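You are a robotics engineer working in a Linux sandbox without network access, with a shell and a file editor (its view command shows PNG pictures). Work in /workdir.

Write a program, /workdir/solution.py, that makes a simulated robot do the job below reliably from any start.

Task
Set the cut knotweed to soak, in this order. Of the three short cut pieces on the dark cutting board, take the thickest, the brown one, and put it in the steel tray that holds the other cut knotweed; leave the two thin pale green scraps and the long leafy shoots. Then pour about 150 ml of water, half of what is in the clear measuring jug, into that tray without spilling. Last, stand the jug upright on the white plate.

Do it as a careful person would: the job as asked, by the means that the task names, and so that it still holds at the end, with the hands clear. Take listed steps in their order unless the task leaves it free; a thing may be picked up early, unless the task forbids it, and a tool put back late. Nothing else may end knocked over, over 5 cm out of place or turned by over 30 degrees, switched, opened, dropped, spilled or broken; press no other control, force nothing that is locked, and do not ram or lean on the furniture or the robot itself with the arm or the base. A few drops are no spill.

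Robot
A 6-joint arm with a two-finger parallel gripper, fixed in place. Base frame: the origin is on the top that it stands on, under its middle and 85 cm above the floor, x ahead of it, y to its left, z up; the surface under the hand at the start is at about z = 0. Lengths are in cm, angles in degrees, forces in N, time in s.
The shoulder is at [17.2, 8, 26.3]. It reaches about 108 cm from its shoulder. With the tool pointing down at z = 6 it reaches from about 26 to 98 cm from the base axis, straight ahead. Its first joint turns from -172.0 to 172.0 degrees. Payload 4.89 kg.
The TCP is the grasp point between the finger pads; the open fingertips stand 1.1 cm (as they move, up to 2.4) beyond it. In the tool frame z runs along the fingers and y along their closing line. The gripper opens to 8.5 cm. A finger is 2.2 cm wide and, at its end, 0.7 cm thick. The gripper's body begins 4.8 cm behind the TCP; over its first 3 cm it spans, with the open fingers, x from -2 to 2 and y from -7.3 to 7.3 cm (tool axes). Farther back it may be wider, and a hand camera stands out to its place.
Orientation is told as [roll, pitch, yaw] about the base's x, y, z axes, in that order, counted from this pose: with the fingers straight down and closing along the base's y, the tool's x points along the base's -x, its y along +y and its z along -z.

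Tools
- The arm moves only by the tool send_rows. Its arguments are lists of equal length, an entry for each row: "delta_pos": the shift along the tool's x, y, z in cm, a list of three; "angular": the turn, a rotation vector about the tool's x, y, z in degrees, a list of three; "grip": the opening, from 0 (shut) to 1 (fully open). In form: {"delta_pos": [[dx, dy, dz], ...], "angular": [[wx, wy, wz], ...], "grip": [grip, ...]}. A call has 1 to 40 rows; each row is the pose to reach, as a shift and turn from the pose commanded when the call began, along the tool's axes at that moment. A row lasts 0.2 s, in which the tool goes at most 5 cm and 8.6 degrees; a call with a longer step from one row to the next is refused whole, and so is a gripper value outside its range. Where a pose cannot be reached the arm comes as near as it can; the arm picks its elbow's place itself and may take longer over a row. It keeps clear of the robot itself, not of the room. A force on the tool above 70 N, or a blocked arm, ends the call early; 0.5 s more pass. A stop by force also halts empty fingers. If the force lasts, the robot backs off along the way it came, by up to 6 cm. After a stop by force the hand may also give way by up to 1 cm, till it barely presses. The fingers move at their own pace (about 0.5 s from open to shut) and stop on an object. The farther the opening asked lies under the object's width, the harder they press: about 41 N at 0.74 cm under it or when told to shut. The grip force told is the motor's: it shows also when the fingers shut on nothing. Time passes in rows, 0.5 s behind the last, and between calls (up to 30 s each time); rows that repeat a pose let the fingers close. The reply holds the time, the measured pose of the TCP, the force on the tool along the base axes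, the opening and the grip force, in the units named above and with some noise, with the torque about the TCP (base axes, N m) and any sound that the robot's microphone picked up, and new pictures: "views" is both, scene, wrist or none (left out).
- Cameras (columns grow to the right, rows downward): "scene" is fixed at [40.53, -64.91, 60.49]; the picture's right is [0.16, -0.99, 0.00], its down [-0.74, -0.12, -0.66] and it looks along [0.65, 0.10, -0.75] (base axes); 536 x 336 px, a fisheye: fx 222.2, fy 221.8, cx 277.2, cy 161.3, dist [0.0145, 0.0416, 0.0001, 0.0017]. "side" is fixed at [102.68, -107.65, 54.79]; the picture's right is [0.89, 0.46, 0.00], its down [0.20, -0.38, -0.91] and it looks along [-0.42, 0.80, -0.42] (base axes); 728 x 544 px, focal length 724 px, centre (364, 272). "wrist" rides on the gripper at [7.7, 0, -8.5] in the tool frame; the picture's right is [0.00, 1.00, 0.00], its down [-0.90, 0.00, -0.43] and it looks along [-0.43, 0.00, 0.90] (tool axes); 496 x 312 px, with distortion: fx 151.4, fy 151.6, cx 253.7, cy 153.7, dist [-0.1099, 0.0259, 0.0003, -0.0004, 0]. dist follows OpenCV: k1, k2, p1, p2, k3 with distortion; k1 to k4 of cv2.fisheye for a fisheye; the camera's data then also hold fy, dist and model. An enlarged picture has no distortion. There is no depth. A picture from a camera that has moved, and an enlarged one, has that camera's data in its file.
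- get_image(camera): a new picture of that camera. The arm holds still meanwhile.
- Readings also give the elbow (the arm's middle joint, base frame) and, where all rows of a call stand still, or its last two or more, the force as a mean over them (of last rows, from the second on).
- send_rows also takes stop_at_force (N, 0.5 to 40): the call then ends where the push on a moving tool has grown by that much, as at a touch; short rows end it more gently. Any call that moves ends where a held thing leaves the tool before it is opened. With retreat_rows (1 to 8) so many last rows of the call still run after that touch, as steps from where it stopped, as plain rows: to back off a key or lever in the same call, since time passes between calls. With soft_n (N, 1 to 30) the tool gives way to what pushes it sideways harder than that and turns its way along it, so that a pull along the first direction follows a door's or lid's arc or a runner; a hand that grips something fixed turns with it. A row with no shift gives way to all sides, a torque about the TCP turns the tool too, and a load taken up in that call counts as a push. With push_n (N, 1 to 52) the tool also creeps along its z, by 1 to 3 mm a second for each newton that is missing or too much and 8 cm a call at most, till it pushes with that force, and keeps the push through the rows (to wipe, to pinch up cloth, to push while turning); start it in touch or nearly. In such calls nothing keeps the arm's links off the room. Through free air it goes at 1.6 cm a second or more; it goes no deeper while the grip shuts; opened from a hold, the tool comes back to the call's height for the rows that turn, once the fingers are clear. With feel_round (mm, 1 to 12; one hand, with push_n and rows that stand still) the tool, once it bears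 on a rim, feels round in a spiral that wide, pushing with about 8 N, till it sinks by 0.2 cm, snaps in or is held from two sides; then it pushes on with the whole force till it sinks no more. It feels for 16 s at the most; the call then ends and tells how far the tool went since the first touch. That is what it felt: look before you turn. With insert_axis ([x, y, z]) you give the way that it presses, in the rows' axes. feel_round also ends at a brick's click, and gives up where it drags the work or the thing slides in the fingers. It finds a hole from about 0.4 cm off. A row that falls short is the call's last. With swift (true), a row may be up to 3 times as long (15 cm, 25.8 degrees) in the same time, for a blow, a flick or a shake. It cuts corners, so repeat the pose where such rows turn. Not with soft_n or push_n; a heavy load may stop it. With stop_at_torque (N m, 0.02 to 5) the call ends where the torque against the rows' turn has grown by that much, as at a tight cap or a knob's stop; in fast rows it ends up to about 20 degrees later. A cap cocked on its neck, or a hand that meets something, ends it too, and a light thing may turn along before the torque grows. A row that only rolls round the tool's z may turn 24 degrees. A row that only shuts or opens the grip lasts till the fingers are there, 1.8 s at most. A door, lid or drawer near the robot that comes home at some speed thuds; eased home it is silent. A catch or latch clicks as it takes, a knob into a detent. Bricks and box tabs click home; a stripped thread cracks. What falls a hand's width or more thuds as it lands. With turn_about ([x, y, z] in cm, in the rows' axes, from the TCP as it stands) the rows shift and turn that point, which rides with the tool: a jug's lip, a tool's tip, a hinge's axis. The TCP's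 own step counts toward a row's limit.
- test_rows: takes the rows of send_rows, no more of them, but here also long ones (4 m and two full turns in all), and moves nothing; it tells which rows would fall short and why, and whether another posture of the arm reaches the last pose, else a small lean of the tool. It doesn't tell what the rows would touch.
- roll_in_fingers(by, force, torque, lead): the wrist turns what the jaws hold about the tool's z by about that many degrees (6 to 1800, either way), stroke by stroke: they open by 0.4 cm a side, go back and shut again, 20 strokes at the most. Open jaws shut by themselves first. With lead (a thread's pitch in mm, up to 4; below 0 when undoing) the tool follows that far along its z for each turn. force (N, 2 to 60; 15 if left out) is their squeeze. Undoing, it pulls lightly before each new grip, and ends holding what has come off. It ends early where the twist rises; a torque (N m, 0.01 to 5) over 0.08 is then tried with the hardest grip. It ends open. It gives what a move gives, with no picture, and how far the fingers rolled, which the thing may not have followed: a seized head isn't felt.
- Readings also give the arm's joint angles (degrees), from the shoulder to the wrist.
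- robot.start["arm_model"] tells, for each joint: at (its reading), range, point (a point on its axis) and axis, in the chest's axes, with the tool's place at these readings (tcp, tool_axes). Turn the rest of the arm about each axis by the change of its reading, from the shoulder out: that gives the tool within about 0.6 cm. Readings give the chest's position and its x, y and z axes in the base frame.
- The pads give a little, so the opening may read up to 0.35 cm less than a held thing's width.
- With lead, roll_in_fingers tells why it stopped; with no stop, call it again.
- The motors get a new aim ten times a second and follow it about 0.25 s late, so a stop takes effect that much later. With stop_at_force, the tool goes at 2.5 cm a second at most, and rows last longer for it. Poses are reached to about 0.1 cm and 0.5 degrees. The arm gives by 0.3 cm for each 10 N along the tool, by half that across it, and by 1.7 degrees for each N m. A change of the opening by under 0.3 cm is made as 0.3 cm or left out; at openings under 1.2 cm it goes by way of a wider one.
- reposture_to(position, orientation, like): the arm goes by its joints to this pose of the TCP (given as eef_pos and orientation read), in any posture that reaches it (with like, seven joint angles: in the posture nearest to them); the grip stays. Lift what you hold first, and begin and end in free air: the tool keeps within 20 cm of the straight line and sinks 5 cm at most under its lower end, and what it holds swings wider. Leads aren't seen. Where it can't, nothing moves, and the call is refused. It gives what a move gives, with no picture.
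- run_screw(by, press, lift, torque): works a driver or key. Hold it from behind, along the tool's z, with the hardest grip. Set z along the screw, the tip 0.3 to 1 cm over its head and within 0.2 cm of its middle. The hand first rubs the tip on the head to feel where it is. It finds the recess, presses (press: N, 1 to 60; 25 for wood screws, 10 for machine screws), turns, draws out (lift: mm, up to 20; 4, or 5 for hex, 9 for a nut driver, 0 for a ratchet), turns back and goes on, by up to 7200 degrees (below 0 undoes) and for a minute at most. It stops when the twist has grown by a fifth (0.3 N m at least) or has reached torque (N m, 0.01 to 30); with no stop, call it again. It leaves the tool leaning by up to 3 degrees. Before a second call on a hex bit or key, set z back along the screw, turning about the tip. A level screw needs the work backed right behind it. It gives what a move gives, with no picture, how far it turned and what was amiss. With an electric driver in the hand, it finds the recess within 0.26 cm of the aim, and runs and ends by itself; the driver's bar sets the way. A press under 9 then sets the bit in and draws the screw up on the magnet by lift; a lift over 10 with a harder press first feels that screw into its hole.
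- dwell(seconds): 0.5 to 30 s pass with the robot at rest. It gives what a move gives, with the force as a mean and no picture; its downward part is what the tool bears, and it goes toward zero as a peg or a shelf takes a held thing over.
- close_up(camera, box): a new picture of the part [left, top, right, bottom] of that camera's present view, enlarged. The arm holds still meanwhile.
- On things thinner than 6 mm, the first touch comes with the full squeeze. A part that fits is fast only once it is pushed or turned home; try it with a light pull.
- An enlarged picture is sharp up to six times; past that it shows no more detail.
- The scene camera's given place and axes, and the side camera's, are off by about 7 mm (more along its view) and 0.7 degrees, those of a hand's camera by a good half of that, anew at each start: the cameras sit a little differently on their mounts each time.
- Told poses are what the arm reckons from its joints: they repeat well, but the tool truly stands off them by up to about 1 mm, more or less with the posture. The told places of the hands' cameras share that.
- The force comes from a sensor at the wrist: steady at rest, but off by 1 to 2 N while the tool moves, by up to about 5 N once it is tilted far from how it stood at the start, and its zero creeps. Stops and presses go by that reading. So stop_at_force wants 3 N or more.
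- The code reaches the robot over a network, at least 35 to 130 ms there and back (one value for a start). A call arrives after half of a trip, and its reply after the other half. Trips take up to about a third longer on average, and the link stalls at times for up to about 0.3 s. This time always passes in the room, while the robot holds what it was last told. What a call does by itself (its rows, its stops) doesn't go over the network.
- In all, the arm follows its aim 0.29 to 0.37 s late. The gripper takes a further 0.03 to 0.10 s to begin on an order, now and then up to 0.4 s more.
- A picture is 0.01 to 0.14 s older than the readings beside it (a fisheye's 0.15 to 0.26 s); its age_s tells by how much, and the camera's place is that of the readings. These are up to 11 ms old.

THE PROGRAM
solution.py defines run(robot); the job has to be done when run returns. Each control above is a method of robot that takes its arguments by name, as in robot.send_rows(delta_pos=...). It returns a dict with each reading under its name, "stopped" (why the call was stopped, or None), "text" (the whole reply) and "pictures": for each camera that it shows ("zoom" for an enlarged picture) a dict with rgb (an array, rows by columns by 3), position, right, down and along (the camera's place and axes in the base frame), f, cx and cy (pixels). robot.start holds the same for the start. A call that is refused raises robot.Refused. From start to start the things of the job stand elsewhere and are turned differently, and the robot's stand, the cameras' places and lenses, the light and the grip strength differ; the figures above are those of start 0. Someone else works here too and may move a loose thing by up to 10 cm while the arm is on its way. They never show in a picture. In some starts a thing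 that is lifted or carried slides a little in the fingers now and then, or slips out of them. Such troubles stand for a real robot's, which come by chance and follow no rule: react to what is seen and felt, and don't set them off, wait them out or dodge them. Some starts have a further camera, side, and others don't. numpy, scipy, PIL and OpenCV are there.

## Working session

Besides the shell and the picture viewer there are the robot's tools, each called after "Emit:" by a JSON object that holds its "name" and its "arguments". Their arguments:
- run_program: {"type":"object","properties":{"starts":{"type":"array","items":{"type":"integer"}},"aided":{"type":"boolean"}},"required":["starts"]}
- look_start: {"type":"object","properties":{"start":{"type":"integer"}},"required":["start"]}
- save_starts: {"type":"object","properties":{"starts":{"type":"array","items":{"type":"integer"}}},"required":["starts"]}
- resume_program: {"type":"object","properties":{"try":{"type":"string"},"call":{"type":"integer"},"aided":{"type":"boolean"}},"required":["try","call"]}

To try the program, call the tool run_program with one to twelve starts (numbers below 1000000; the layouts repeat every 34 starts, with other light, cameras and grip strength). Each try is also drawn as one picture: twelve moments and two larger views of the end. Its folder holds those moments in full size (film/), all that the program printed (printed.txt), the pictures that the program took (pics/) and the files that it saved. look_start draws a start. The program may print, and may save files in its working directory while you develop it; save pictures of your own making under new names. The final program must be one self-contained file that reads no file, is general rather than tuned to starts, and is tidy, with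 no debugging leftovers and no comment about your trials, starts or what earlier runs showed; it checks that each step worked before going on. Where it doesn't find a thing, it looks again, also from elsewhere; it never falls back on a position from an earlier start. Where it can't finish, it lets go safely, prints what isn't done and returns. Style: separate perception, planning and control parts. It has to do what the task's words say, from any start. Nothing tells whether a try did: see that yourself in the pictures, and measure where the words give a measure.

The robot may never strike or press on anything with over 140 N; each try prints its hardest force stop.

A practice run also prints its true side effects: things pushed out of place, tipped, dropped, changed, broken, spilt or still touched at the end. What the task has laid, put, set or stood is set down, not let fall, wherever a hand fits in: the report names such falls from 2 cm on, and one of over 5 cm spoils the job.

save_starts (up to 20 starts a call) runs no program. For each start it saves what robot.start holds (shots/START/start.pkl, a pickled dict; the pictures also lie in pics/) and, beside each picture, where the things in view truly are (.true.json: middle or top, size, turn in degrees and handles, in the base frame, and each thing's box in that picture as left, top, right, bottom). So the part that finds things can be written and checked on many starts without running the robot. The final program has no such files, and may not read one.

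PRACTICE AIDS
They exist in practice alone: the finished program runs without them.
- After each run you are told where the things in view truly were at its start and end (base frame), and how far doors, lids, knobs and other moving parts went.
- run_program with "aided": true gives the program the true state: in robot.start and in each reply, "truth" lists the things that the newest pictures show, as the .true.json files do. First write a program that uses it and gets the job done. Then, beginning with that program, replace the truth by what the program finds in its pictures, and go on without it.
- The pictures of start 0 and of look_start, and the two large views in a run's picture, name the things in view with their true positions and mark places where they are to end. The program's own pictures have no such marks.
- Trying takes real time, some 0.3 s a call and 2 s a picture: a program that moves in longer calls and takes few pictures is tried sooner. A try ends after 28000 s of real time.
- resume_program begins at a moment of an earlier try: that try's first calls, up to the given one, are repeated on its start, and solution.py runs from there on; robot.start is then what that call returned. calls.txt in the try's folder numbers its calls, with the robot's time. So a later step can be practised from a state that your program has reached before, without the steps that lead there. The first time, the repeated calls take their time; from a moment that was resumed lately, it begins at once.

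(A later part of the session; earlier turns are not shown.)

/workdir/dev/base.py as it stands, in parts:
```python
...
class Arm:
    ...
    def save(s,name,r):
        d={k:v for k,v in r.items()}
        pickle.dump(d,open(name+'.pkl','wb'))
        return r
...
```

```bash
cd /workdir && sed -n 1330,1663p solution.py
```

```text
        return None

    def piece_is_in_tray(self):
        """Whether a thick piece lies in the tray where there was none before."""
        def allowed(points):
            nearest = cKDTree(self.contents).query(self.tray.local(points)[..., :2])[0]
            return self.tray.covers(points, -1.0) & (nearest > 0.6)

        height = self.tray.floor_point(0, 0)[2] + Piece.thickness / 2
        for swing in (0, -90):
            view = self.arm.look_from(self.tray.centre, front_of(self.board) + swing, 15, 27, 15)
            if view and find_piece(view, self.tray.centre, 14, height, allowed):
                return True
        return False

    def look_along_counter(self, more):
        """Views of the counter before the board, and the middle of what they show."""
        front = front_of(self.board)
        middle, along = at_height(self.board.centre, 0) + 28 * heading(front), heading(front + 90)
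        stops = ((-20, 15), (10, 30), (40, 30)) if more else ((5, 15), (33, 15))
        views = [self.arm.look_from(middle + shift * along, front, slant, 42) for shift, slant in stops]
        return [view for view in views if view], middle + 20 * along

    def views_around(self, place):
        toward_robot, target, views = bearing(ARM_AXIS - place), at_height(place, 1.0), []
        for swing, slant in ((40, 45), (-40, 45), (0, 30), (-100, 40)):
            view = len(views) < 3 and self.arm.look_from(target, toward_robot + swing, slant, 33, 13.5)
            if view:
                views.append(view)
        return views

    def jug_in(self, views, guess, yaws=np.arange(-180, 180, 2.0)):
        if len(views) < 2:
            return None
        floor = Board.top if self.board.outside(guess) == 0 else 0.0
        if self.plate is not None and gap(guess, self.plate) < 5.0:
            floor = Plate.floor
        return fit_jug([Edges(view) for view in views], guess, floor, yaws)

    def locate_jug(self):
        """The jug, looked for first where it last stood and then all along the counter."""
        if self.jug and self.plate is not None:
            jug = self.jug_in(self.views_around(self.jug.foot), self.jug.foot)
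            if jug:
                return jug
        for more in (False, False, True):
            views, middle = self.look_along_counter(more)
            plate = find_plate(views, middle, 60)
            self.plate = self.plate if plate is None else plate
            for guess in spot_water(views, middle, 60, in_reach, 3 if more else 1):
                jug = self.jug_in(self.views_around(guess), guess)
                if jug and self.plate is not None:
                    return jug
        raise Trouble("the jug or the plate was not found")

    # ---- the piece ---------------------------------------------------------------------

    def holds_piece(self):
        if not 0.95 < self.arm.opening < 2.0:
            self.piece_home = None
        return self.piece_home is not None

    def pick_piece(self, piece):
        """Comes down on the piece, following it if it is moved. Returns whether it is held."""
        arm = self.arm
        grasp = piece_grasp(piece, arm.yaw)
        for _ in range(4):
            if grasp is None:
                raise Trouble("the piece is out of reach")
            arm.travel(raised(grasp, 7.0))
            before, piece = piece, self.piece_in(arm.look_closely(piece.centre, 7.0), piece.centre, 8)
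            if piece is None:
                return False
            grasp = piece_grasp(piece, arm.yaw)
            if grasp and piece.lies_like(before):
                break
        else:
            return False
        arm.move(raised(grasp, 2.5), opening=2.7)
        if not arm.feel_to(grasp, 0.3, 4.0):
            arm.set_opening(2.0, 1.4, 0.6)
            self.piece_home = arm.pose
        if self.holds_piece():
            return True
        arm.set_opening(2.7)
        arm.move(raised(arm.pose, 6.0))
        return False

    def carry_piece(self, pose):
        """Carries the piece low to above this pose. Returns whether it is still held."""
        arm = self.arm
        try:
            arm.rise_to(raised(self.piece_home, 1.5))
            if self.holds_piece():
                arm.move((at_height(arm.pose[0], PIECE_CARRY_HEIGHT), arm.pose[1]), step=2.0)
                arm.move((at_height(pose[0], PIECE_CARRY_HEIGHT), pose[1]), step=3.0, ease=True)
        except Trouble:
            arm.rest(0.5)
            if self.holds_piece():
                raise
        return self.holds_piece()

    def set_piece_down(self, pose):
        arm = self.arm
        arm.follow(path_between(arm.pose, raised(pose, 1.2), 1.5, 4.0))
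        arm.feel_to(raised(pose, -0.6), 0.12)
        arm.set_opening(1.6, 2.0, 2.6)
        self.piece_home = None
        arm.move(raised(arm.pose, 7.0), step=2.0)

    def put_piece_back(self):
        if self.carry_piece(self.piece_home):
            self.set_piece_down(self.piece_home)

    def put_piece_in_tray(self):
        """Ends with the piece seen lying in the tray."""
        tray_is_sure = False
        for _ in range(6):
            piece = self.locate_piece()
            if piece is None:
                if self.piece_is_in_tray():
                    return
                raise Trouble("the thick piece was not found")
            place = piece_place(self.tray, self.contents, front_of(self.board) + 180)
            if not (self.pick_piece(piece) and self.carry_piece(place)):
                continue
            if tray_is_sure or tray_stayed(self.arm.look(), self.tray):
                self.set_piece_down(place)
                if self.piece_is_in_tray():
                    return
            else:
                self.put_piece_back()
                tray_is_sure = self.relocate_tray()
        raise Trouble("the thick piece could not be carried to the tray")

    # ---- the jug -----------------------------------------------------------------------

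    def holds_jug(self):
        if self.arm.opening < 0.15:
            self.hold = None
        return self.hold is not None

    def grip_jug(self, grasp, widths, is_sure):
        """Feels its way to the grasp and shuts the fingers. Returns whether they hold the jug.

        A last look makes sure that the jug is still there, unless it was found there twice.
        """
        arm = self.arm
        arm.travel(last_look(grasp), JUG_OPENING if is_level(grasp[1]) else FULL_OPENING)
        if not (is_sure or jug_stayed(arm.look(), self.jug)):
            return False
        arm.move(withdrawn(grasp), step=2.0, opening=JUG_OPENING)
        if not arm.feel_to(grasp, 0.4, 5.0):
            arm.set_opening(2.2, 1.8, 1.4, 0.0, 0.0)
            if widths[0] < arm.opening < widths[1]:
                self.hold = Hold(arm.pose, self.jug)
                return True
        self.release_jug()
        return False

    def release_jug(self):
        self.hold = None
        self.arm.set_opening(1.5, 2.0, JUG_OPENING)
        self.arm.move(withdrawn(self.arm.pose), step=1.0)

    def carry_jug(self, foot, yaw, step=2.0):
        self.arm.move(self.hold.upright(foot, yaw), step, 5.0, ease=True, pivot=self.hold.foot)
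        if not self.holds_jug():
            raise Trouble("the jug slipped out of the fingers")

    def set_jug_down(self, foot, yaw):
        """Lowers the jug till it is felt to stand, lets go and draws the hand out."""
        arm = self.arm
        if self.hold.jug_at(arm.pose).foot[2] > foot[2] + 2.6:
            self.carry_jug(foot + 2.5 * UP, yaw, 1.0)
        arm.feel_to(self.hold.upright(foot - 1.0 * UP, yaw), 0.16, 4.0)
        self.jug = self.jug.stood_at(foot, yaw)
        self.release_jug()

    def put_jug_back(self):
        held = self.hold.jug_at(self.arm.pose)
        height = CARRY_HEIGHT if is_level(self.arm.pose[1]) else held.foot[2]
        self.carry_jug(at_height(held.foot, height), held.yaw)
        self.carry_jug(at_height(self.jug.foot, height), self.jug.yaw)
        self.set_jug_down(self.jug.foot, self.jug.yaw)

    def shift_jug(self, is_sure):
        """Takes the jug by its rim, just off the counter, to where its handle is in reach."""
        jug = self.jug
        plan = plan_shift(jug, self.board, self.plate)
        if plan is None:
            raise Trouble("the jug is out of reach")
        grasp, lift, place, angle = plan
        if not self.grip_jug(grasp, WALL_WIDTHS, is_sure):
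            return
        try:
            self.carry_jug(jug.foot + lift * UP, jug.yaw, 0.7)
            self.carry_jug(at_height(place, jug.foot[2] + lift), jug.yaw, 1.5)
            self.carry_jug(at_height(place, jug.foot[2] + lift), jug.yaw + angle)
            self.set_jug_down(place, jug.yaw + angle)
        except Trouble:
            self.arm.rest(0.5)
            if self.holds_jug():
                raise
            self.release_jug()

    def take_jug(self):
        """Ends with the jug held by its handle, lifted above where it stood."""
        last_seen = None
        for _ in range(7):
            jug = self.jug = self.locate_jug()
            is_sure, last_seen = last_seen is not None and jug.stands_like(last_seen), jug
            if not handle_in_reach(jug.foot, jug.yaw, self.board):
                self.shift_jug(is_sure)
            elif self.grip_jug(handle_grasp(jug.foot, jug.yaw), HANDLE_WIDTHS, is_sure):
                self.carry_jug(at_height(jug.foot, CARRY_HEIGHT), jug.yaw, 1.0)
                return
        raise Trouble("the jug could not be gripped")

    def look_on_the_way(self, outline, goal):
        """Carries the jug to a stop before the goal, and returns a view of the outline from there."""
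        arm = self.arm
        held = self.hold.jug_at(arm.pose)
        stop = outlook(self.hold, arm.camera, outline, (held.foot, held.yaw), goal, self.board)
        if stop is None:
            raise Trouble("there is no way to carry the jug")
        self.carry_jug(*stop)
        return arm.look()

    def tip_jug(self, yaw):
        """Tips the jug about its lip, slowly once the water runs, till it holds what is to stay."""
        first, last = tilt_to_keep(self.jug.water) - 5.0, tilt_to_keep(self.to_keep)
        there = np.r_[np.linspace(0, first, 24)[1:], np.arange(first, last, 0.35), last]
        back = np.r_[last - 1, np.linspace(last - 3, 0, 22), 0]
        self.arm.go([pour_pose(self.hold, self.tray, yaw, tilt) for tilt in there])
        self.arm.rest(5.0)
        self.arm.go([pour_pose(self.hold, self.tray, yaw, tilt) for tilt in back])

    def pour_water(self):
        """Takes the jug to the tray and pours, once the tray is seen to be where it was found."""
        tray_is_sure = False
        for _ in range(3):
            self.take_jug()
            if self.to_keep is None:
                self.to_keep = self.jug.water - (ASKED_VOLUME + self.jug.water / 2) / 2
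            yaw = pour_yaw(self.hold, self.tray, self.board)
            if yaw is None:
                raise Trouble("the tray is out of reach")
            goal = self.hold.jug_at(pour_pose(self.hold, self.tray, yaw, 0.0)).foot, yaw
            view = self.look_on_the_way(self.tray.outline, goal)
            if tray_is_sure or tray_stayed(view, self.tray):
                self.carry_jug(*goal)
                self.tip_jug(yaw)
                return
            self.put_jug_back()
            tray_is_sure = self.relocate_tray()
        raise Trouble("the tray did not stay in one place")

    def place_on_plate(self):
        """The jug's foot and yaw on the plate."""
        foot = self.plate + Plate.floor * UP
        yaw = standing_yaw(foot, self.board)
        if yaw is None:
            raise Trouble("the plate is out of reach")
        return foot, yaw

    def stand_jug_on_plate(self):
        """Ends with the jug seen standing in the middle of the plate."""
        plate_is_sure = False
        for _ in range(4):
            if not self.holds_jug():
                self.take_jug()
            foot, yaw = self.place_on_plate()
            view = self.look_on_the_way(self.plate + Plate.outline, (at_height(foot, CARRY_HEIGHT), yaw))
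            plate = find_plate([view], self.plate, 24)
            if plate is None and not plate_is_sure:
                self.put_jug_back()
                self.plate, plate_is_sure = None, True
                continue
            if plate is not None and gap(plate, self.plate) > 0.8:
                self.plate = plate
                foot, yaw = self.place_on_plate()
            self.carry_jug(at_height(foot, CARRY_HEIGHT), yaw)
            self.set_jug_down(foot, yaw)
            views = self.views_around(foot)
            plate = find_plate(views, foot, 22)
            self.plate = self.plate if plate is None else plate
            self.jug = self.jug_in(views, foot, around(yaw, 16, 2.0)) or self.locate_jug()
            if gap(self.jug.foot, self.plate) < 2.5:
                return
        raise Trouble("the jug could not be stood on the plate")

    # ---- the whole ---------------------------------------------------------------------

    def work(self):
        """The three steps. The water is measured again on the plate, and a short pour is made up."""
        self.survey()
        self.put_piece_in_tray()
        self.undone.pop(0)
        self.pour_water()
        pouring = self.undone.pop(0)
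        self.stand_jug_on_plate()
        if self.jug.water > self.to_keep + VOLUME_TOLERANCE:
            self.undone.insert(0, pouring)
            self.pour_water()
            self.stand_jug_on_plate()
        self.undone = [] if abs(self.jug.water - self.to_keep) < VOLUME_TOLERANCE else [pouring]
        self.arm.rise_to(above(self.arm.pose, 30.0))

    def let_go(self):
        """Sets down what is still held where it was taken, and draws the hand clear."""
        if self.holds_jug():
            self.put_jug_back()
        elif self.holds_piece():
            self.put_piece_back()
        elif is_level(self.arm.pose[1]):
            self.release_jug()
        self.arm.rise_to(above(self.arm.pose))


def run(robot):
    job = Job(Arm(robot))
    try:
        job.work()
    except Exception as trouble:    # whatever went wrong, nothing may stay in the hand
        print(f"Stopped: {trouble}.")
        try:
            job.let_go()
        except (Trouble, robot.Refused) as further:
            print(f"Could not let go and withdraw: {further}.")
    if job.undone:
        print("Not done: " + "; ".join(job.undone) + ".")
    else:
        print(f"Done. About {job.jug.water:.0f} ml are left in the jug.")
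```

```bash
cd /workdir && sed -n 560,630p solution.py; sed -n 1050,1086p solution.py; python3 -c "
from PIL import Image
a=[Image.open('runs/022_start67/pics/%s_wrist.png'%n).convert('RGB') for n in ('094','131')]
W=sum(i.width for i in a)*2; im=Image.new('RGB',(a[0].width*3,a[0].height*3//2))
for k,i in enumerate(a): im.paste(i.resize((i.width*3//2,i.height*3//2)),(k*i.width*3//2,0))
im.save('/tmp/t67.png')"
```

```text
    return best


class Tray:
    """The steel tray. Its pose is x, y, yaw, the rim's height, and its two slopes."""

    length, width, corner, depth = 23.5, 19.6, 3.2, 2.7
    floor_length, floor_width = 19.5, 15.5
    rim = rounded_rectangle(length, width, corner)
    inner_rim = rounded_rectangle(length - 1.1, width - 1.1, corner - 0.55)

    def __init__(self, pose):
        self.pose = np.asarray(pose, float)
        self.axes = self.rotations(self.pose[None])[0]
        self.centre = at_height(pose, pose[3])
        self.outline = self.centre + self.rim @ self.axes.T

    @staticmethod
    def rotations(poses):
        return Rotation.from_euler("xyz", poses[:, [4, 5, 2]], degrees=True).as_matrix()

    def floor_point(self, x, y):
        return self.centre + self.axes @ [x, y, -self.depth]

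    def local(self, points):
        return (np.asarray(points, float) - self.centre) @ self.axes

    def covers(self, points, margin=0.0):
        local = np.abs(self.local(points))
        return (local[..., 0] < self.length / 2 + margin) & (local[..., 1] < self.width / 2 + margin)


def tray_score(edges):
    model = np.vstack([Tray.rim, Tray.inner_rim])
    tangents = np.vstack([tangents_of(Tray.rim), tangents_of(Tray.inner_rim)])

    def score(trials):
        axes = Tray.rotations(trials).transpose(0, 2, 1)
        points = model @ axes + trials[:, None, [0, 1, 3]]
        return np.mean([edge.along(points, tangents @ axes).mean(1) for edge in edges], 0)
    return score


def fit_tray(edges, guesses):
    """The tray near any of the level guesses (x, y, yaw), or None."""
    score = tray_score(edges)
    tops = []
    for x, y, yaw in guesses:
        trials = grid(around(x, 1.2, 0.6), around(y, 1.2, 0.6), around(yaw, 2.0, 2.0),
                      [2.8, 3.4, 4.0], [-8.0, -4.0, 0.0, 4.0, 8.0], [0.0])
        best = np.argsort(-scores_of(score, trials))[:2]
        tops += [climb(score, trials[k], [0.3, 0.3, 1.0, 0.3, 2.0, 2.0], 3) for k in best]
    pose, value = max(tops, key=lambda top: top[1])
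    return Tray(pose) if value > 0.35 else None


def tray_contents(view, tray):
    """Points of the tray's floor (its own x and y) that knotweed lies on."""
    spots = np.stack(np.meshgrid(around(0, 9.0, 0.2), around(0, 7.0, 0.2), [0.7 - Tray.depth]), -1)[:, :, 0]
    colour = blur(yellowness(view.sample(view.rgb, tray.centre + spots @ tray.axes.T)), 1.2)
    covered = ndimage.binary_opening(colour > np.percentile(colour, 45) + 0.05, np.ones((3, 3)))
    return spots[covered][:, :2]


def tray_stayed(view, tray):
    """Whether the view shows the tray's rim where it was, and no better anywhere near."""
    trials = tray.pose + grid(around(0, 10.4, 0.4), around(0, 10.4, 0.4), *[[0.0]] * 4)
    values = scores_of(tray_score([Edges(view)]), trials)
    return values.max() > 0.2 and gap(trials[np.argmax(values)], tray.pose) < 1.5


    poses = [hold.upright(*stop) for stop in stops]
    return all(reachable(*pose, 0.5) for start, end in zip(poses, poses[1:])
               for pose in path_between(start, end, 5.0, 10.0, pivot=hold.foot))


def outlook(hold, camera, outline, start, goal, board):
    """The stop on the jug's way from which the hand camera sees an outline whole and large, or None."""
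    middle, farthest = outline.mean(0), max(ahead_of(board, start[0]), ahead_of(board, goal[0]), 12.0)
    options = []
    for swing, back, aside in grid(around(0, 75, 15), np.arange(4, 37, 4.0), around(0, 36, 4.0)):
        yaw = goal[1] + swing
        foot = at_height(middle - back * heading(yaw - 90) + aside * heading(yaw), goal[0][2])
        pose = hold.upright(foot, yaw)
        if not (-0.6 * Board.width < ahead_of(board, foot) < farthest + 2.0
                and ahead_of(board, backed(pose, TOOL_LENGTH)[0]) > -Board.width):
            continue
        points = (outline[::4] - pose[0]) @ pose[1]
        clear = camera.clear(points)
        if clear.mean() < 0.5:
            continue
        pixels = camera.project(points[clear]).astype(np.float32)
        through_jug = np.mean(pixels[:, 0] > camera.centre[0])
        quality = 2 * clear.mean() + 0.3 * np.log(cv2.contourArea(pixels)) - 0.2 * through_jug
        detour = gap(start[0], foot) + gap(foot, goal[0]) + 0.2 * (abs(swing) + abs(wrap(yaw - start[1])))
        options.append((quality - 0.006 * detour, (foot, yaw)))
    options.sort(key=lambda option: -option[0])
    return next((stop for _, stop in options if can_carry(hold, start, stop, goal)), None)


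# ======================================================================================
# Control
# ======================================================================================

FULL_OPENING = 8.5
MOST_ROWS = 40
OUT_OF_REACH = "a pose is out of reach"
```

View /tmp/t67.png

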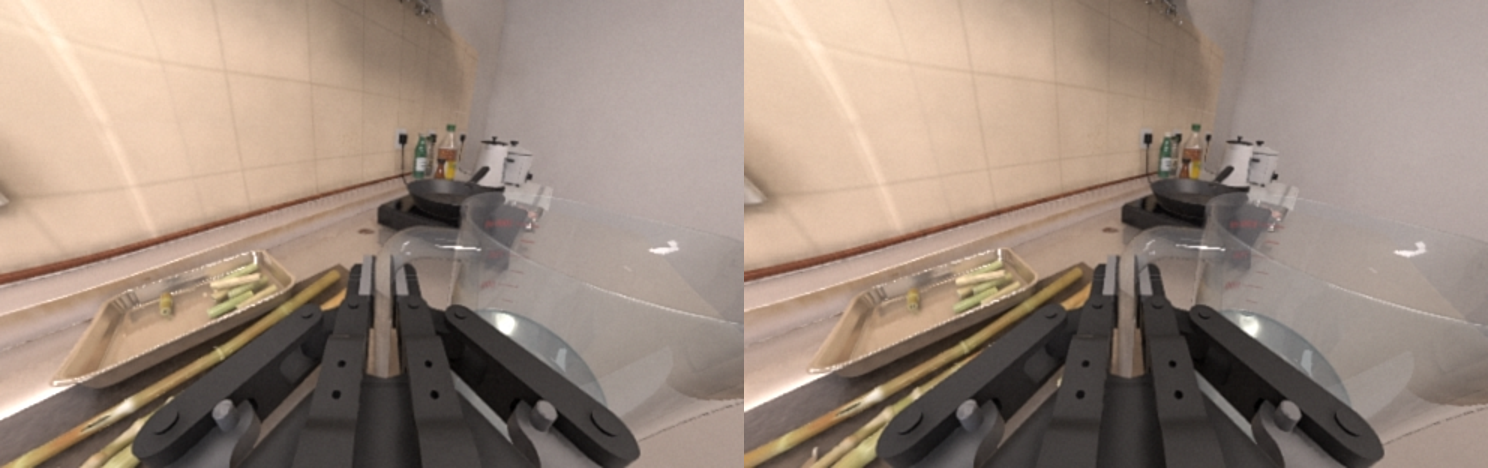

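Emit:
{"name": "run_program", "arguments": {"starts": [69,70,105,72,107,108,75,110,77,78,79]}}

```text
start 69: the program ran to its end; ended at 225 s after 94 calls; force stops 0; side effects: none; picture: runs/023_start69/film.png
truly, at the start (base frame, cm): knotweed piece middle [67.0, -33.3, 2.6], turned -70.0 degrees; steel tray middle [79.0, -3.0, 2.6], turned -52.0 degrees; measuring jug middle [68.6, -70.7, 7.3], turned -46.0 degrees; side plate middle [38.6, -37.0, 1.0], turned -158.0 degrees; thin knotweed offcut middle [61.8, -20.4, 2.3], turned 126.0 degrees; knotweed stub middle [65.9, -22.1, 2.3], turned 143.0 degrees; sixth length of the stout knotweed shoot middle [58.5, -5.4, 2.6], turned 136.0 degrees; leafy tip of the slender knotweed shoot middle [59.1, -4.7, 3.4], turned 159.0 degrees; fifth length of the stout knotweed shoot middle [62.1, -8.7, 2.7], turned 140.0 degrees; cutting board middle [64.4, -14.2, 1.0], turned -51.0 degrees; fourth length of the stout knotweed shoot middle [65.5, -11.8, 2.8], turned 133.0 degrees; leafy tip of the stout knotweed shoot middle [55.1, -1.0, 2.8], turned 134.0 degrees; sixth length of the slender knotweed shoot middle [62.3, -6.5, 2.6], turned 152.0 degrees; third length of the stout knotweed shoot middle [68.8, -15.6, 2.8], turned 130.0 degrees; fifth length of the slender knotweed shoot middle [63.9, -7.7, 2.5], turned 135.0 degrees
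truly, at the end (base frame, cm): knotweed piece middle [78.2, 2.8, 1.5], turned -130.0 degrees; steel tray middle [79.1, -3.0, 2.6], turned -52.0 degrees; measuring jug middle [39.9, -36.9, 7.9], turned 16.0 degrees; side plate middle [38.6, -37.0, 1.0], turned -158.0 degrees; thin knotweed offcut middle [61.8, -20.4, 2.3], turned 126.0 degrees; knotweed stub middle [65.9, -22.1, 2.3], turned 143.0 degrees; sixth length of the stout knotweed shoot middle [58.5, -5.4, 2.6], turned 136.0 degrees; fifth length of the stout knotweed shoot middle [62.1, -8.7, 2.7], turned 140.0 degrees; cutting board middle [64.4, -14.2, 1.0], turned -51.0 degrees; leafy tip of the slender knotweed shoot middle [59.1, -4.7, 3.4], turned 159.0 degrees; fourth length of the stout knotweed shoot middle [65.5, -11.8, 2.8], turned 133.0 degrees; leafy tip of the stout knotweed shoot middle [55.1, -1.0, 2.8], turned 134.0 degrees; third length of the stout knotweed shoot middle [68.8, -15.7, 2.8], turned 130.0 degrees; sixth length of the slender knotweed shoot middle [62.3, -6.5, 2.6], turned 152.0 degrees; fifth length of the slender knotweed shoot middle [63.9, -7.7, 2.5], turned 135.0 degrees; fourth length of the slender knotweed shoot middle [66.0, -9.9, 2.5], turned 135.0 degrees
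truly, parts that move: induction plate heat dial turns from 210 (shut) to 0 (open) degrees: 210 at the start, 210 to 210 on the way, 210 at the end; top larder cabinet drawer slides from 0 (shut) to 495 (open) mm: 0 at the start, 0 to 0 on the way, 0 at the end
Done. About 155 ml are left in the jug.

start 70: the program ran to its end; ended at 230 s after 96 calls; force stops 0; side effects: none; picture: runs/023_start70/film.png
truly, at the start (base frame, cm): knotweed piece middle [52.9, -17.7, 2.6], turned 53.0 degrees; steel tray middle [82.6, -6.6, 2.6], turned -53.0 degrees; measuring jug middle [81.8, -69.4, 7.3], turned -130.0 degrees; side plate middle [60.7, -59.9, 1.0], turned 36.0 degrees
truly, at the end (base frame, cm): knotweed piece middle [84.2, -3.4, 1.5], turned 30.0 degrees; steel tray middle [82.6, -6.6, 2.6], turned -52.0 degrees; measuring jug middle [62.1, -59.0, 7.9], turned 39.0 degrees; side plate middle [60.7, -59.9, 1.0], turned 36.0 degrees; knotweed stub middle [69.5, -25.7, 2.3], turned 143.0 degrees; thin knotweed offcut middle [65.3, -23.9, 2.3], turned 126.0 degrees
truly, parts that move: induction plate heat dial turns from 210 (shut) to 0 (open) degrees: 210 at the start, 210 to 210 on the way, 210 at the end; top larder cabinet drawer slides from 0 (shut) to 495 (open) mm: 0 at the start, 0 to 0 on the way, 0 at the end
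Done. About 152 ml are left in the jug.

start 105: the program ran to its end; ended at 231 s after 95 calls; force stops 0; side effects: none; picture: runs/023_start105/film.png
truly, at the start (base frame, cm): knotweed piece middle [52.8, -13.0, 2.6], turned 124.0 degrees; steel tray middle [79.0, -3.0, 2.6], turned -52.0 degrees; measuring jug middle [73.6, -62.1, 7.3], turned -121.0 degrees; side plate middle [31.6, -31.6, 1.0], turned 165.0 degrees; thin knotweed offcut middle [61.8, -20.4, 2.3], turned 126.0 degrees; leafy tip of the slender knotweed shoot middle [59.1, -4.7, 3.4], turned 159.0 degrees; sixth length of the stout knotweed shoot middle [58.5, -5.4, 2.6], turned 136.0 degrees; leafy tip of the stout knotweed shoot middle [55.1, -1.0, 2.8], turned 134.0 degrees; fifth length of the stout knotweed shoot middle [62.1, -8.7, 2.7], turned 140.0 degrees; sixth length of the slender knotweed shoot middle [62.3, -6.5, 2.6], turned 152.0 degrees; fourth length of the stout knotweed shoot middle [65.5, -11.8, 2.8], turned 133.0 degrees; fifth length of the slender knotweed shoot middle [63.9, -7.7, 2.5], turned 135.0 degrees; cutting board middle [64.4, -14.2, 1.0], turned -51.0 degrees; knotweed stub middle [65.9, -22.1, 2.3], turned 143.0 degrees; fourth length of the slender knotweed shoot middle [66.0, -9.9, 2.5], turned 135.0 degrees; fourth length of the split knotweed shoot middle [63.3, -2.4, 2.5], turned 123.0 degrees
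truly, at the end (base frame, cm): knotweed piece middle [78.6, 2.0, 1.6], turned 70.0 degrees; steel tray middle [79.1, -3.0, 2.6], turned -52.0 degrees; measuring jug middle [33.0, -31.3, 7.9], turned 7.0 degrees; side plate middle [31.6, -31.6, 1.0], turned 165.0 degrees; thin knotweed offcut middle [61.8, -20.4, 2.3], turned 126.0 degrees; knotweed stub middle [65.9, -22.1, 2.3], turned 143.0 degrees; sixth length of the stout knotweed shoot middle [58.5, -5.4, 2.6], turned 136.0 degrees; leafy tip of the slender knotweed shoot middle [59.1, -4.7, 3.4], turned 159.0 degrees; fifth length of the stout knotweed shoot middle [62.1, -8.7, 2.7], turned 140.0 degrees; cutting board middle [64.4, -14.2, 1.0], turned -51.0 degrees; fourth length of the stout knotweed shoot middle [65.5, -11.8, 2.8], turned 133.0 degrees; leafy tip of the stout knotweed shoot middle [55.1, -1.0, 2.8], turned 134.0 degrees; sixth length of the slender knotweed shoot middle [62.3, -6.5, 2.6], turned 152.0 degrees; third length of the stout knotweed shoot middle [68.8, -15.7, 2.8], turned 130.0 degrees; fifth length of the slender knotweed shoot middle [63.9, -7.7, 2.5], turned 135.0 degrees; fourth length of the slender knotweed shoot middle [66.0, -9.9, 2.5], turned 135.0 degrees
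truly, parts that move: induction plate heat dial turns from 210 (shut) to 0 (open) degrees: 210 at the start, 210 to 210 on the way, 210 at the end; top larder cabinet drawer slides from 0 (shut) to 495 (open) mm: 0 at the start, 0 to 0 on the way, 0 at the end; kitchen scale tare button slides from 0 (shut) to 2 (open) mm: -0 at the start, -0 to -0 on the way, -0 at the end
Done. About 150 ml are left in the jug.

start 72: the program ran to its end; ended at 216 s after 96 calls; force stops 0; side effects: none; picture: runs/023_start72/film.png
truly, at the start (base frame, cm): knotweed piece middle [68.7, -35.6, 2.6], turned -4.0 degrees; steel tray middle [82.6, -6.6, 2.6], turned -53.0 degrees; measuring jug middle [65.4, -64.8, 7.3], turned -25.0 degrees; side plate middle [46.7, -48.7, 1.0], turned 68.0 degrees
truly, at the end (base frame, cm): knotweed piece middle [83.2, -2.2, 1.6], turned 37.0 degrees; steel tray middle [82.6, -6.6, 2.6], turned -52.0 degrees; measuring jug middle [47.7, -48.0, 7.9], turned 30.0 degrees; side plate middle [46.7, -48.7, 1.0], turned 68.0 degrees; thin knotweed offcut middle [65.3, -23.9, 2.3], turned 126.0 degrees; knotweed stub middle [69.5, -25.7, 2.3], turned 143.0 degrees
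truly, parts that move: induction plate heat dial turns from 210 (shut) to 0 (open) degrees: 210 at the start, 210 to 210 on the way, 210 at the end
Done. About 149 ml are left in the jug.

start 107: the program ran to its end; ended at 219 s after 94 calls; force stops 0; side effects: none; picture: runs/023_start107/film.png
truly, at the start (base frame, cm): knotweed piece middle [53.7, -9.8, 2.6], turned 23.0 degrees; steel tray middle [79.0, -3.1, 2.6], turned -53.0 degrees; measuring jug middle [69.6, -59.5, 7.3], turned 119.0 degrees; side plate middle [44.9, -41.9, 1.0], turned 52.0 degrees
truly, at the end (base frame, cm): knotweed piece middle [79.3, 1.7, 1.6], turned 37.0 degrees; steel tray middle [79.1, -3.0, 2.6], turned -52.0 degrees; measuring jug middle [46.3, -40.9, 7.9], turned 31.0 degrees; side plate middle [44.9, -41.9, 1.0], turned 52.0 degrees; thin knotweed offcut middle [61.8, -20.4, 2.3], turned 126.0 degrees; knotweed stub middle [65.9, -22.2, 2.3], turned 143.0 degrees; cutting board middle [64.4, -14.2, 1.0], turned -51.0 degrees; fourth length of the stout knotweed shoot middle [65.5, -11.8, 2.8], turned 133.0 degrees; third length of the stout knotweed shoot middle [68.8, -15.7, 2.8], turned 130.0 degrees; fifth length of the stout knotweed shoot middle [62.1, -8.7, 2.7], turned 140.0 degrees
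truly, parts that move: induction plate heat dial turns from 210 (shut) to 0 (open) degrees: 210 at the start, 210 to 210 on the way, 210 at the end
Done. About 146 ml are left in the jug.

start 108: the program ran to its end; ended at 181 s after 76 calls; force stops 0; side effects: none; picture: runs/023_start108/film.png
truly, at the start (base frame, cm): knotweed piece middle [71.4, -26.8, 2.6], turned -166.0 degrees; steel tray middle [75.5, 0.5, 2.6], turned -52.0 degrees; measuring jug middle [57.3, -59.5, 7.3], turned 42.0 degrees; side plate middle [36.9, -38.3, 1.0], turned 79.0 degrees; leafy tip of the slender knotweed shoot middle [55.6, -1.1, 3.4], turned 159.0 degrees; thin knotweed offcut middle [58.2, -16.8, 2.3], turned 126.0 degrees; sixth length of the stout knotweed shoot middle [55.0, -1.8, 2.6], turned 136.0 degrees; fifth length of the stout knotweed shoot middle [58.5, -5.1, 2.7], turned 140.0 degrees; fourth length of the stout knotweed shoot middle [61.9, -8.3, 2.8], turned 133.0 degrees; sixth length of the slender knotweed shoot middle [58.7, -2.9, 2.6], turned 152.0 degrees; leafy tip of the stout knotweed shoot middle [51.6, 2.6, 2.8], turned 134.0 degrees; fifth length of the slender knotweed shoot middle [60.4, -4.2, 2.5], turned 135.0 degrees; fourth length of the slender knotweed shoot middle [62.5, -6.3, 2.5], turned 135.0 degrees; knotweed stub middle [62.4, -18.6, 2.3], turned 143.0 degrees; cutting board middle [60.9, -10.6, 1.0], turned -51.0 degrees; third length of the stout knotweed shoot middle [65.3, -12.1, 2.8], turned 130.0 degrees
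truly, at the end (base frame, cm): knotweed piece middle [75.8, 4.9, 1.6], turned -131.0 degrees; steel tray middle [75.5, 0.5, 2.6], turned -52.0 degrees; measuring jug middle [38.5, -38.2, 7.9], turned 12.0 degrees; side plate middle [36.9, -38.3, 1.0], turned 79.0 degrees; thin knotweed offcut middle [58.2, -16.8, 2.3], turned 126.0 degrees; knotweed stub middle [62.4, -18.6, 2.3], turned 143.0 degrees; cutting board middle [60.9, -10.6, 1.0], turned -51.0 degrees; fourth length of the stout knotweed shoot middle [61.9, -8.3, 2.8], turned 133.0 degrees; fifth length of the stout knotweed shoot middle [58.5, -5.1, 2.7], turned 140.0 degrees; third length of the stout knotweed shoot middle [65.3, -12.1, 2.8], turned 130.0 degrees; second length of the stout knotweed shoot middle [68.5, -16.3, 2.8], turned 127.0 degrees; sixth length of the stout knotweed shoot middle [55.0, -1.9, 2.6], turned 136.0 degrees; leafy tip of the slender knotweed shoot middle [55.6, -1.1, 3.4], turned 159.0 degrees
truly, parts that move: induction plate heat dial turns from 210 (shut) to 0 (open) degrees: 210 at the start, 210 to 210 on the way, 210 at the end
Not done: pour half of the water into the tray.

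start 75: the program ran to its end; ended at 224 s after 95 calls; force stops 0; side effects: none; picture: runs/023_start75/film.png
truly, at the start (base frame, cm): knotweed piece middle [53.1, -11.0, 2.6], turned 173.0 degrees; steel tray middle [75.5, 0.5, 2.6], turned -53.0 degrees; measuring jug middle [72.2, -68.2, 7.3], turned 145.0 degrees; side plate middle [32.2, -30.8, 1.0], turned 48.0 degrees; leafy tip of the slender knotweed shoot middle [55.6, -1.2, 3.4], turned 159.0 degrees; fifth length of the stout knotweed shoot middle [58.5, -5.1, 2.7], turned 140.0 degrees; fourth length of the stout knotweed shoot middle [61.9, -8.3, 2.8], turned 133.0 degrees; fifth length of the slender knotweed shoot middle [60.4, -4.2, 2.5], turned 135.0 degrees; fourth length of the slender knotweed shoot middle [62.5, -6.4, 2.5], turned 135.0 degrees; third length of the split knotweed shoot middle [63.4, -3.5, 2.6], turned 131.0 degrees; sixth length of the stout knotweed shoot middle [54.9, -1.9, 2.6], turned 136.0 degrees; fourth length of the split knotweed shoot middle [59.8, 1.1, 2.5], turned 123.0 degrees; third length of the slender knotweed shoot middle [65.6, -9.8, 2.6], turned 130.0 degrees; third length of the stout knotweed shoot middle [65.2, -12.1, 2.8], turned 130.0 degrees; fifth length of the split knotweed shoot middle [58.0, 4.2, 2.4], turned 113.0 degrees; second length of the split knotweed shoot middle [69.1, -9.1, 2.7], turned 139.0 degrees
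truly, at the end (base frame, cm): knotweed piece middle [76.1, 4.5, 1.6], turned -138.0 degrees; steel tray middle [75.5, 0.5, 2.6], turned -52.0 degrees; measuring jug middle [33.8, -30.6, 7.9], turned 11.0 degrees; side plate middle [32.2, -30.8, 1.0], turned 49.0 degrees; thin knotweed offcut middle [58.2, -16.9, 2.3], turned 126.0 degrees; knotweed stub middle [62.4, -18.6, 2.3], turned 143.0 degrees; cutting board middle [60.9, -10.7, 1.0], turned -51.0 degrees; fifth length of the stout knotweed shoot middle [58.5, -5.1, 2.7], turned 140.0 degrees; fourth length of the stout knotweed shoot middle [61.9, -8.3, 2.8], turned 133.0 degrees; sixth length of the stout knotweed shoot middle [55.0, -1.9, 2.6], turned 136.0 degrees; leafy tip of the slender knotweed shoot middle [55.6, -1.2, 3.4], turned 159.0 degrees; third length of the stout knotweed shoot middle [65.2, -12.1, 2.8], turned 130.0 degrees; second length of the stout knotweed shoot middle [68.5, -16.3, 2.8], turned 127.0 degrees; third length of the slender knotweed shoot middle [65.6, -9.8, 2.6], turned 130.0 degrees; leafy tip of the stout knotweed shoot middle [51.6, 2.5, 2.8], turned 134.0 degrees; second length of the slender knotweed shoot middle [69.7, -14.6, 2.7], turned 131.0 degrees
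truly, parts that move: induction plate heat dial turns from 210 (shut) to 0 (open) degrees: 210 at the start, 210 to 210 on the way, 210 at the end
Not done: pour half of the water into the tray.

start 110: the program ran to its end; ended at 224 s after 95 calls; force stops 0; side effects: piece does not stay where it was left; picture: runs/023_start110/film.png
truly, at the start (base frame, cm): knotweed piece middle [58.8, -23.8, 2.6], turned 101.0 degrees; steel tray middle [75.5, 0.5, 2.6], turned -52.0 degrees; measuring jug middle [70.5, -62.5, 7.3], turned 128.0 degrees; side plate middle [44.4, -46.2, 1.0], turned 127.0 degrees
truly, at the end (base frame, cm): knotweed piece middle [76.7, 4.7, 1.5], turned 27.0 degrees; steel tray middle [75.5, 0.5, 2.6], turned -52.0 degrees; measuring jug middle [45.8, -45.7, 7.9], turned 26.0 degrees; side plate middle [44.4, -46.2, 1.0], turned 127.0 degrees; thin knotweed offcut middle [58.2, -16.8, 2.3], turned 126.0 degrees; knotweed stub middle [62.4, -18.6, 2.3], turned 143.0 degrees
truly, parts that move: induction plate heat dial turns from 210 (shut) to 0 (open) degrees: 210 at the start, 210 to 210 on the way, 210 at the end
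Done. About 160 ml are left in the jug.

start 77: the program ran to its end; ended at 224 s after 96 calls; force stops 0; side effects: none; picture: runs/023_start77/film.png
truly, at the start (base frame, cm): knotweed piece middle [72.6, -31.9, 2.6], turned -33.0 degrees; steel tray middle [82.6, -6.6, 2.6], turned -53.0 degrees; measuring jug middle [72.3, -79.2, 7.3], turned -19.0 degrees; side plate middle [45.6, -44.5, 1.0], turned -161.0 degrees; thin knotweed offcut middle [65.3, -23.9, 2.3], turned 126.0 degrees; knotweed stub middle [69.5, -25.7, 2.3], turned 143.0 degrees; cutting board middle [68.0, -17.7, 1.0], turned -51.0 degrees; fourth length of the stout knotweed shoot middle [69.0, -15.4, 2.8], turned 133.0 degrees; fifth length of the stout knotweed shoot middle [65.6, -12.2, 2.7], turned 140.0 degrees; third length of the stout knotweed shoot middle [72.3, -19.2, 2.8], turned 130.0 degrees; sixth length of the stout knotweed shoot middle [62.0, -8.9, 2.6], turned 136.0 degrees; leafy tip of the slender knotweed shoot middle [62.7, -8.2, 3.4], turned 159.0 degrees; second length of the stout knotweed shoot middle [75.6, -23.4, 2.8], turned 127.0 degrees; sixth length of the slender knotweed shoot middle [65.8, -10.0, 2.6], turned 152.0 degrees; fourth length of the slender knotweed shoot middle [69.6, -13.4, 2.5], turned 135.0 degrees; fifth length of the slender knotweed shoot middle [67.5, -11.3, 2.5], turned 135.0 degrees
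truly, at the end (base frame, cm): knotweed piece middle [83.2, -2.2, 1.6], turned 37.0 degrees; steel tray middle [82.6, -6.6, 2.6], turned -52.0 degrees; measuring jug middle [47.1, -43.9, 7.9], turned 31.0 degrees; side plate middle [45.6, -44.5, 1.0], turned -160.0 degrees; thin knotweed offcut middle [65.3, -23.9, 2.3], turned 126.0 degrees; knotweed stub middle [69.5, -25.7, 2.3], turned 143.0 degrees
truly, parts that move: induction plate heat dial turns from 210 (shut) to 0 (open) degrees: 210 at the start, 210 to 210 on the way, 210 at the end; top larder cabinet drawer slides from 0 (shut) to 495 (open) mm: 0 at the start, 0 to 0 on the way, 0 at the end
Done. About 155 ml are left in the jug.

start 78: the program ran to its end; ended at 221 s after 95 calls; force stops 0; side effects: none; picture: runs/023_start78/film.png
truly, at the start (base frame, cm): knotweed piece middle [49.8, -12.7, 2.6], turned -5.0 degrees; steel tray middle [79.0, -3.0, 2.6], turned -52.0 degrees; measuring jug middle [72.9, -76.3, 7.3], turned -105.0 degrees; side plate middle [45.8, -42.5, 1.0], turned 169.0 degrees; leafy tip of the stout knotweed shoot middle [55.1, -1.0, 2.8], turned 134.0 degrees; leafy tip of the slender knotweed shoot middle [59.1, -4.7, 3.4], turned 159.0 degrees; sixth length of the stout knotweed shoot middle [58.5, -5.4, 2.6], turned 136.0 degrees; fifth length of the stout knotweed shoot middle [62.1, -8.7, 2.7], turned 140.0 degrees; sixth length of the slender knotweed shoot middle [62.3, -6.5, 2.6], turned 152.0 degrees; fourth length of the split knotweed shoot middle [63.3, -2.4, 2.5], turned 123.0 degrees; leafy tip of the split knotweed shoot middle [60.2, 5.1, 2.9], turned 112.0 degrees; fourth length of the stout knotweed shoot middle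 [65.5, -11.8, 2.8], turned 133.0 degrees; fourth length of the slender knotweed shoot middle [66.0, -9.9, 2.5], turned 135.0 degrees; third length of the split knotweed shoot middle [67.0, -7.0, 2.6], turned 131.0 degrees; thin knotweed offcut middle [61.8, -20.4, 2.3], turned 126.0 degrees; cutting board middle [64.4, -14.2, 1.0], turned -51.0 degrees
truly, at the end (base frame, cm): knotweed piece middle [79.1, 1.2, 1.6], turned 38.0 degrees; steel tray middle [79.1, -3.0, 2.6], turned -52.0 degrees; measuring jug middle [47.4, -41.9, 7.9], turned 31.0 degrees; side plate middle [45.8, -42.5, 1.0], turned 169.0 degrees; thin knotweed offcut middle [61.8, -20.4, 2.3], turned 126.0 degrees; knotweed stub middle [65.9, -22.1, 2.3], turned 143.0 degrees; cutting board middle [64.4, -14.2, 1.0], turned -51.0 degrees; third length of the stout knotweed shoot middle [68.8, -15.7, 2.8], turned 130.0 degrees; fourth length of the stout knotweed shoot middle [65.5, -11.8, 2.8], turned 133.0 degrees; second length of the stout knotweed shoot middle [72.1, -19.8, 2.8], turned 127.0 degrees; fifth length of the stout knotweed shoot middle [62.1, -8.7, 2.7], turned 140.0 degrees
truly, parts that move: induction plate heat dial turns from 210 (shut) to 0 (open) degrees: 210 at the start, 210 to 210 on the way, 210 at the end; top larder cabinet drawer slides from 0 (shut) to 495 (open) mm: 0 at the start, 0 to 0 on the way, 0 at the end
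Done. About 149 ml are left in the jug.

start 79: the program ran to its end; ended at 291 s after 126 calls; force stops 0; side effects: none; picture: runs/023_start79/film.png
truly, at the start (base frame, cm): knotweed piece middle [52.0, -14.0, 2.6], turned -32.0 degrees; steel tray middle [79.0, -3.1, 2.6], turned -53.0 degrees; measuring jug middle [73.5, -57.7, 7.3], turned -43.0 degrees; side plate middle [42.2, -46.0, 1.0], turned 158.0 degrees
truly, at the end (base frame, cm): knotweed piece middle [77.6, 2.0, 1.7], turned 100.0 degrees; steel tray middle [79.1, -3.0, 2.6], turned -52.0 degrees; measuring jug middle [43.5, -45.4, 7.9], turned 26.0 degrees; side plate middle [42.2, -46.0, 1.0], turned 158.0 degrees; thin knotweed offcut middle [61.8, -20.4, 2.3], turned 126.0 degrees; knotweed stub middle [65.9, -22.2, 2.3], turned 143.0 degrees
truly, parts that move: induction plate heat dial turns from 210 (shut) to 0 (open) degrees: 210 at the start, 210 to 210 on the way, 210 at the end
Done. About 150 ml are left in the jug.
```

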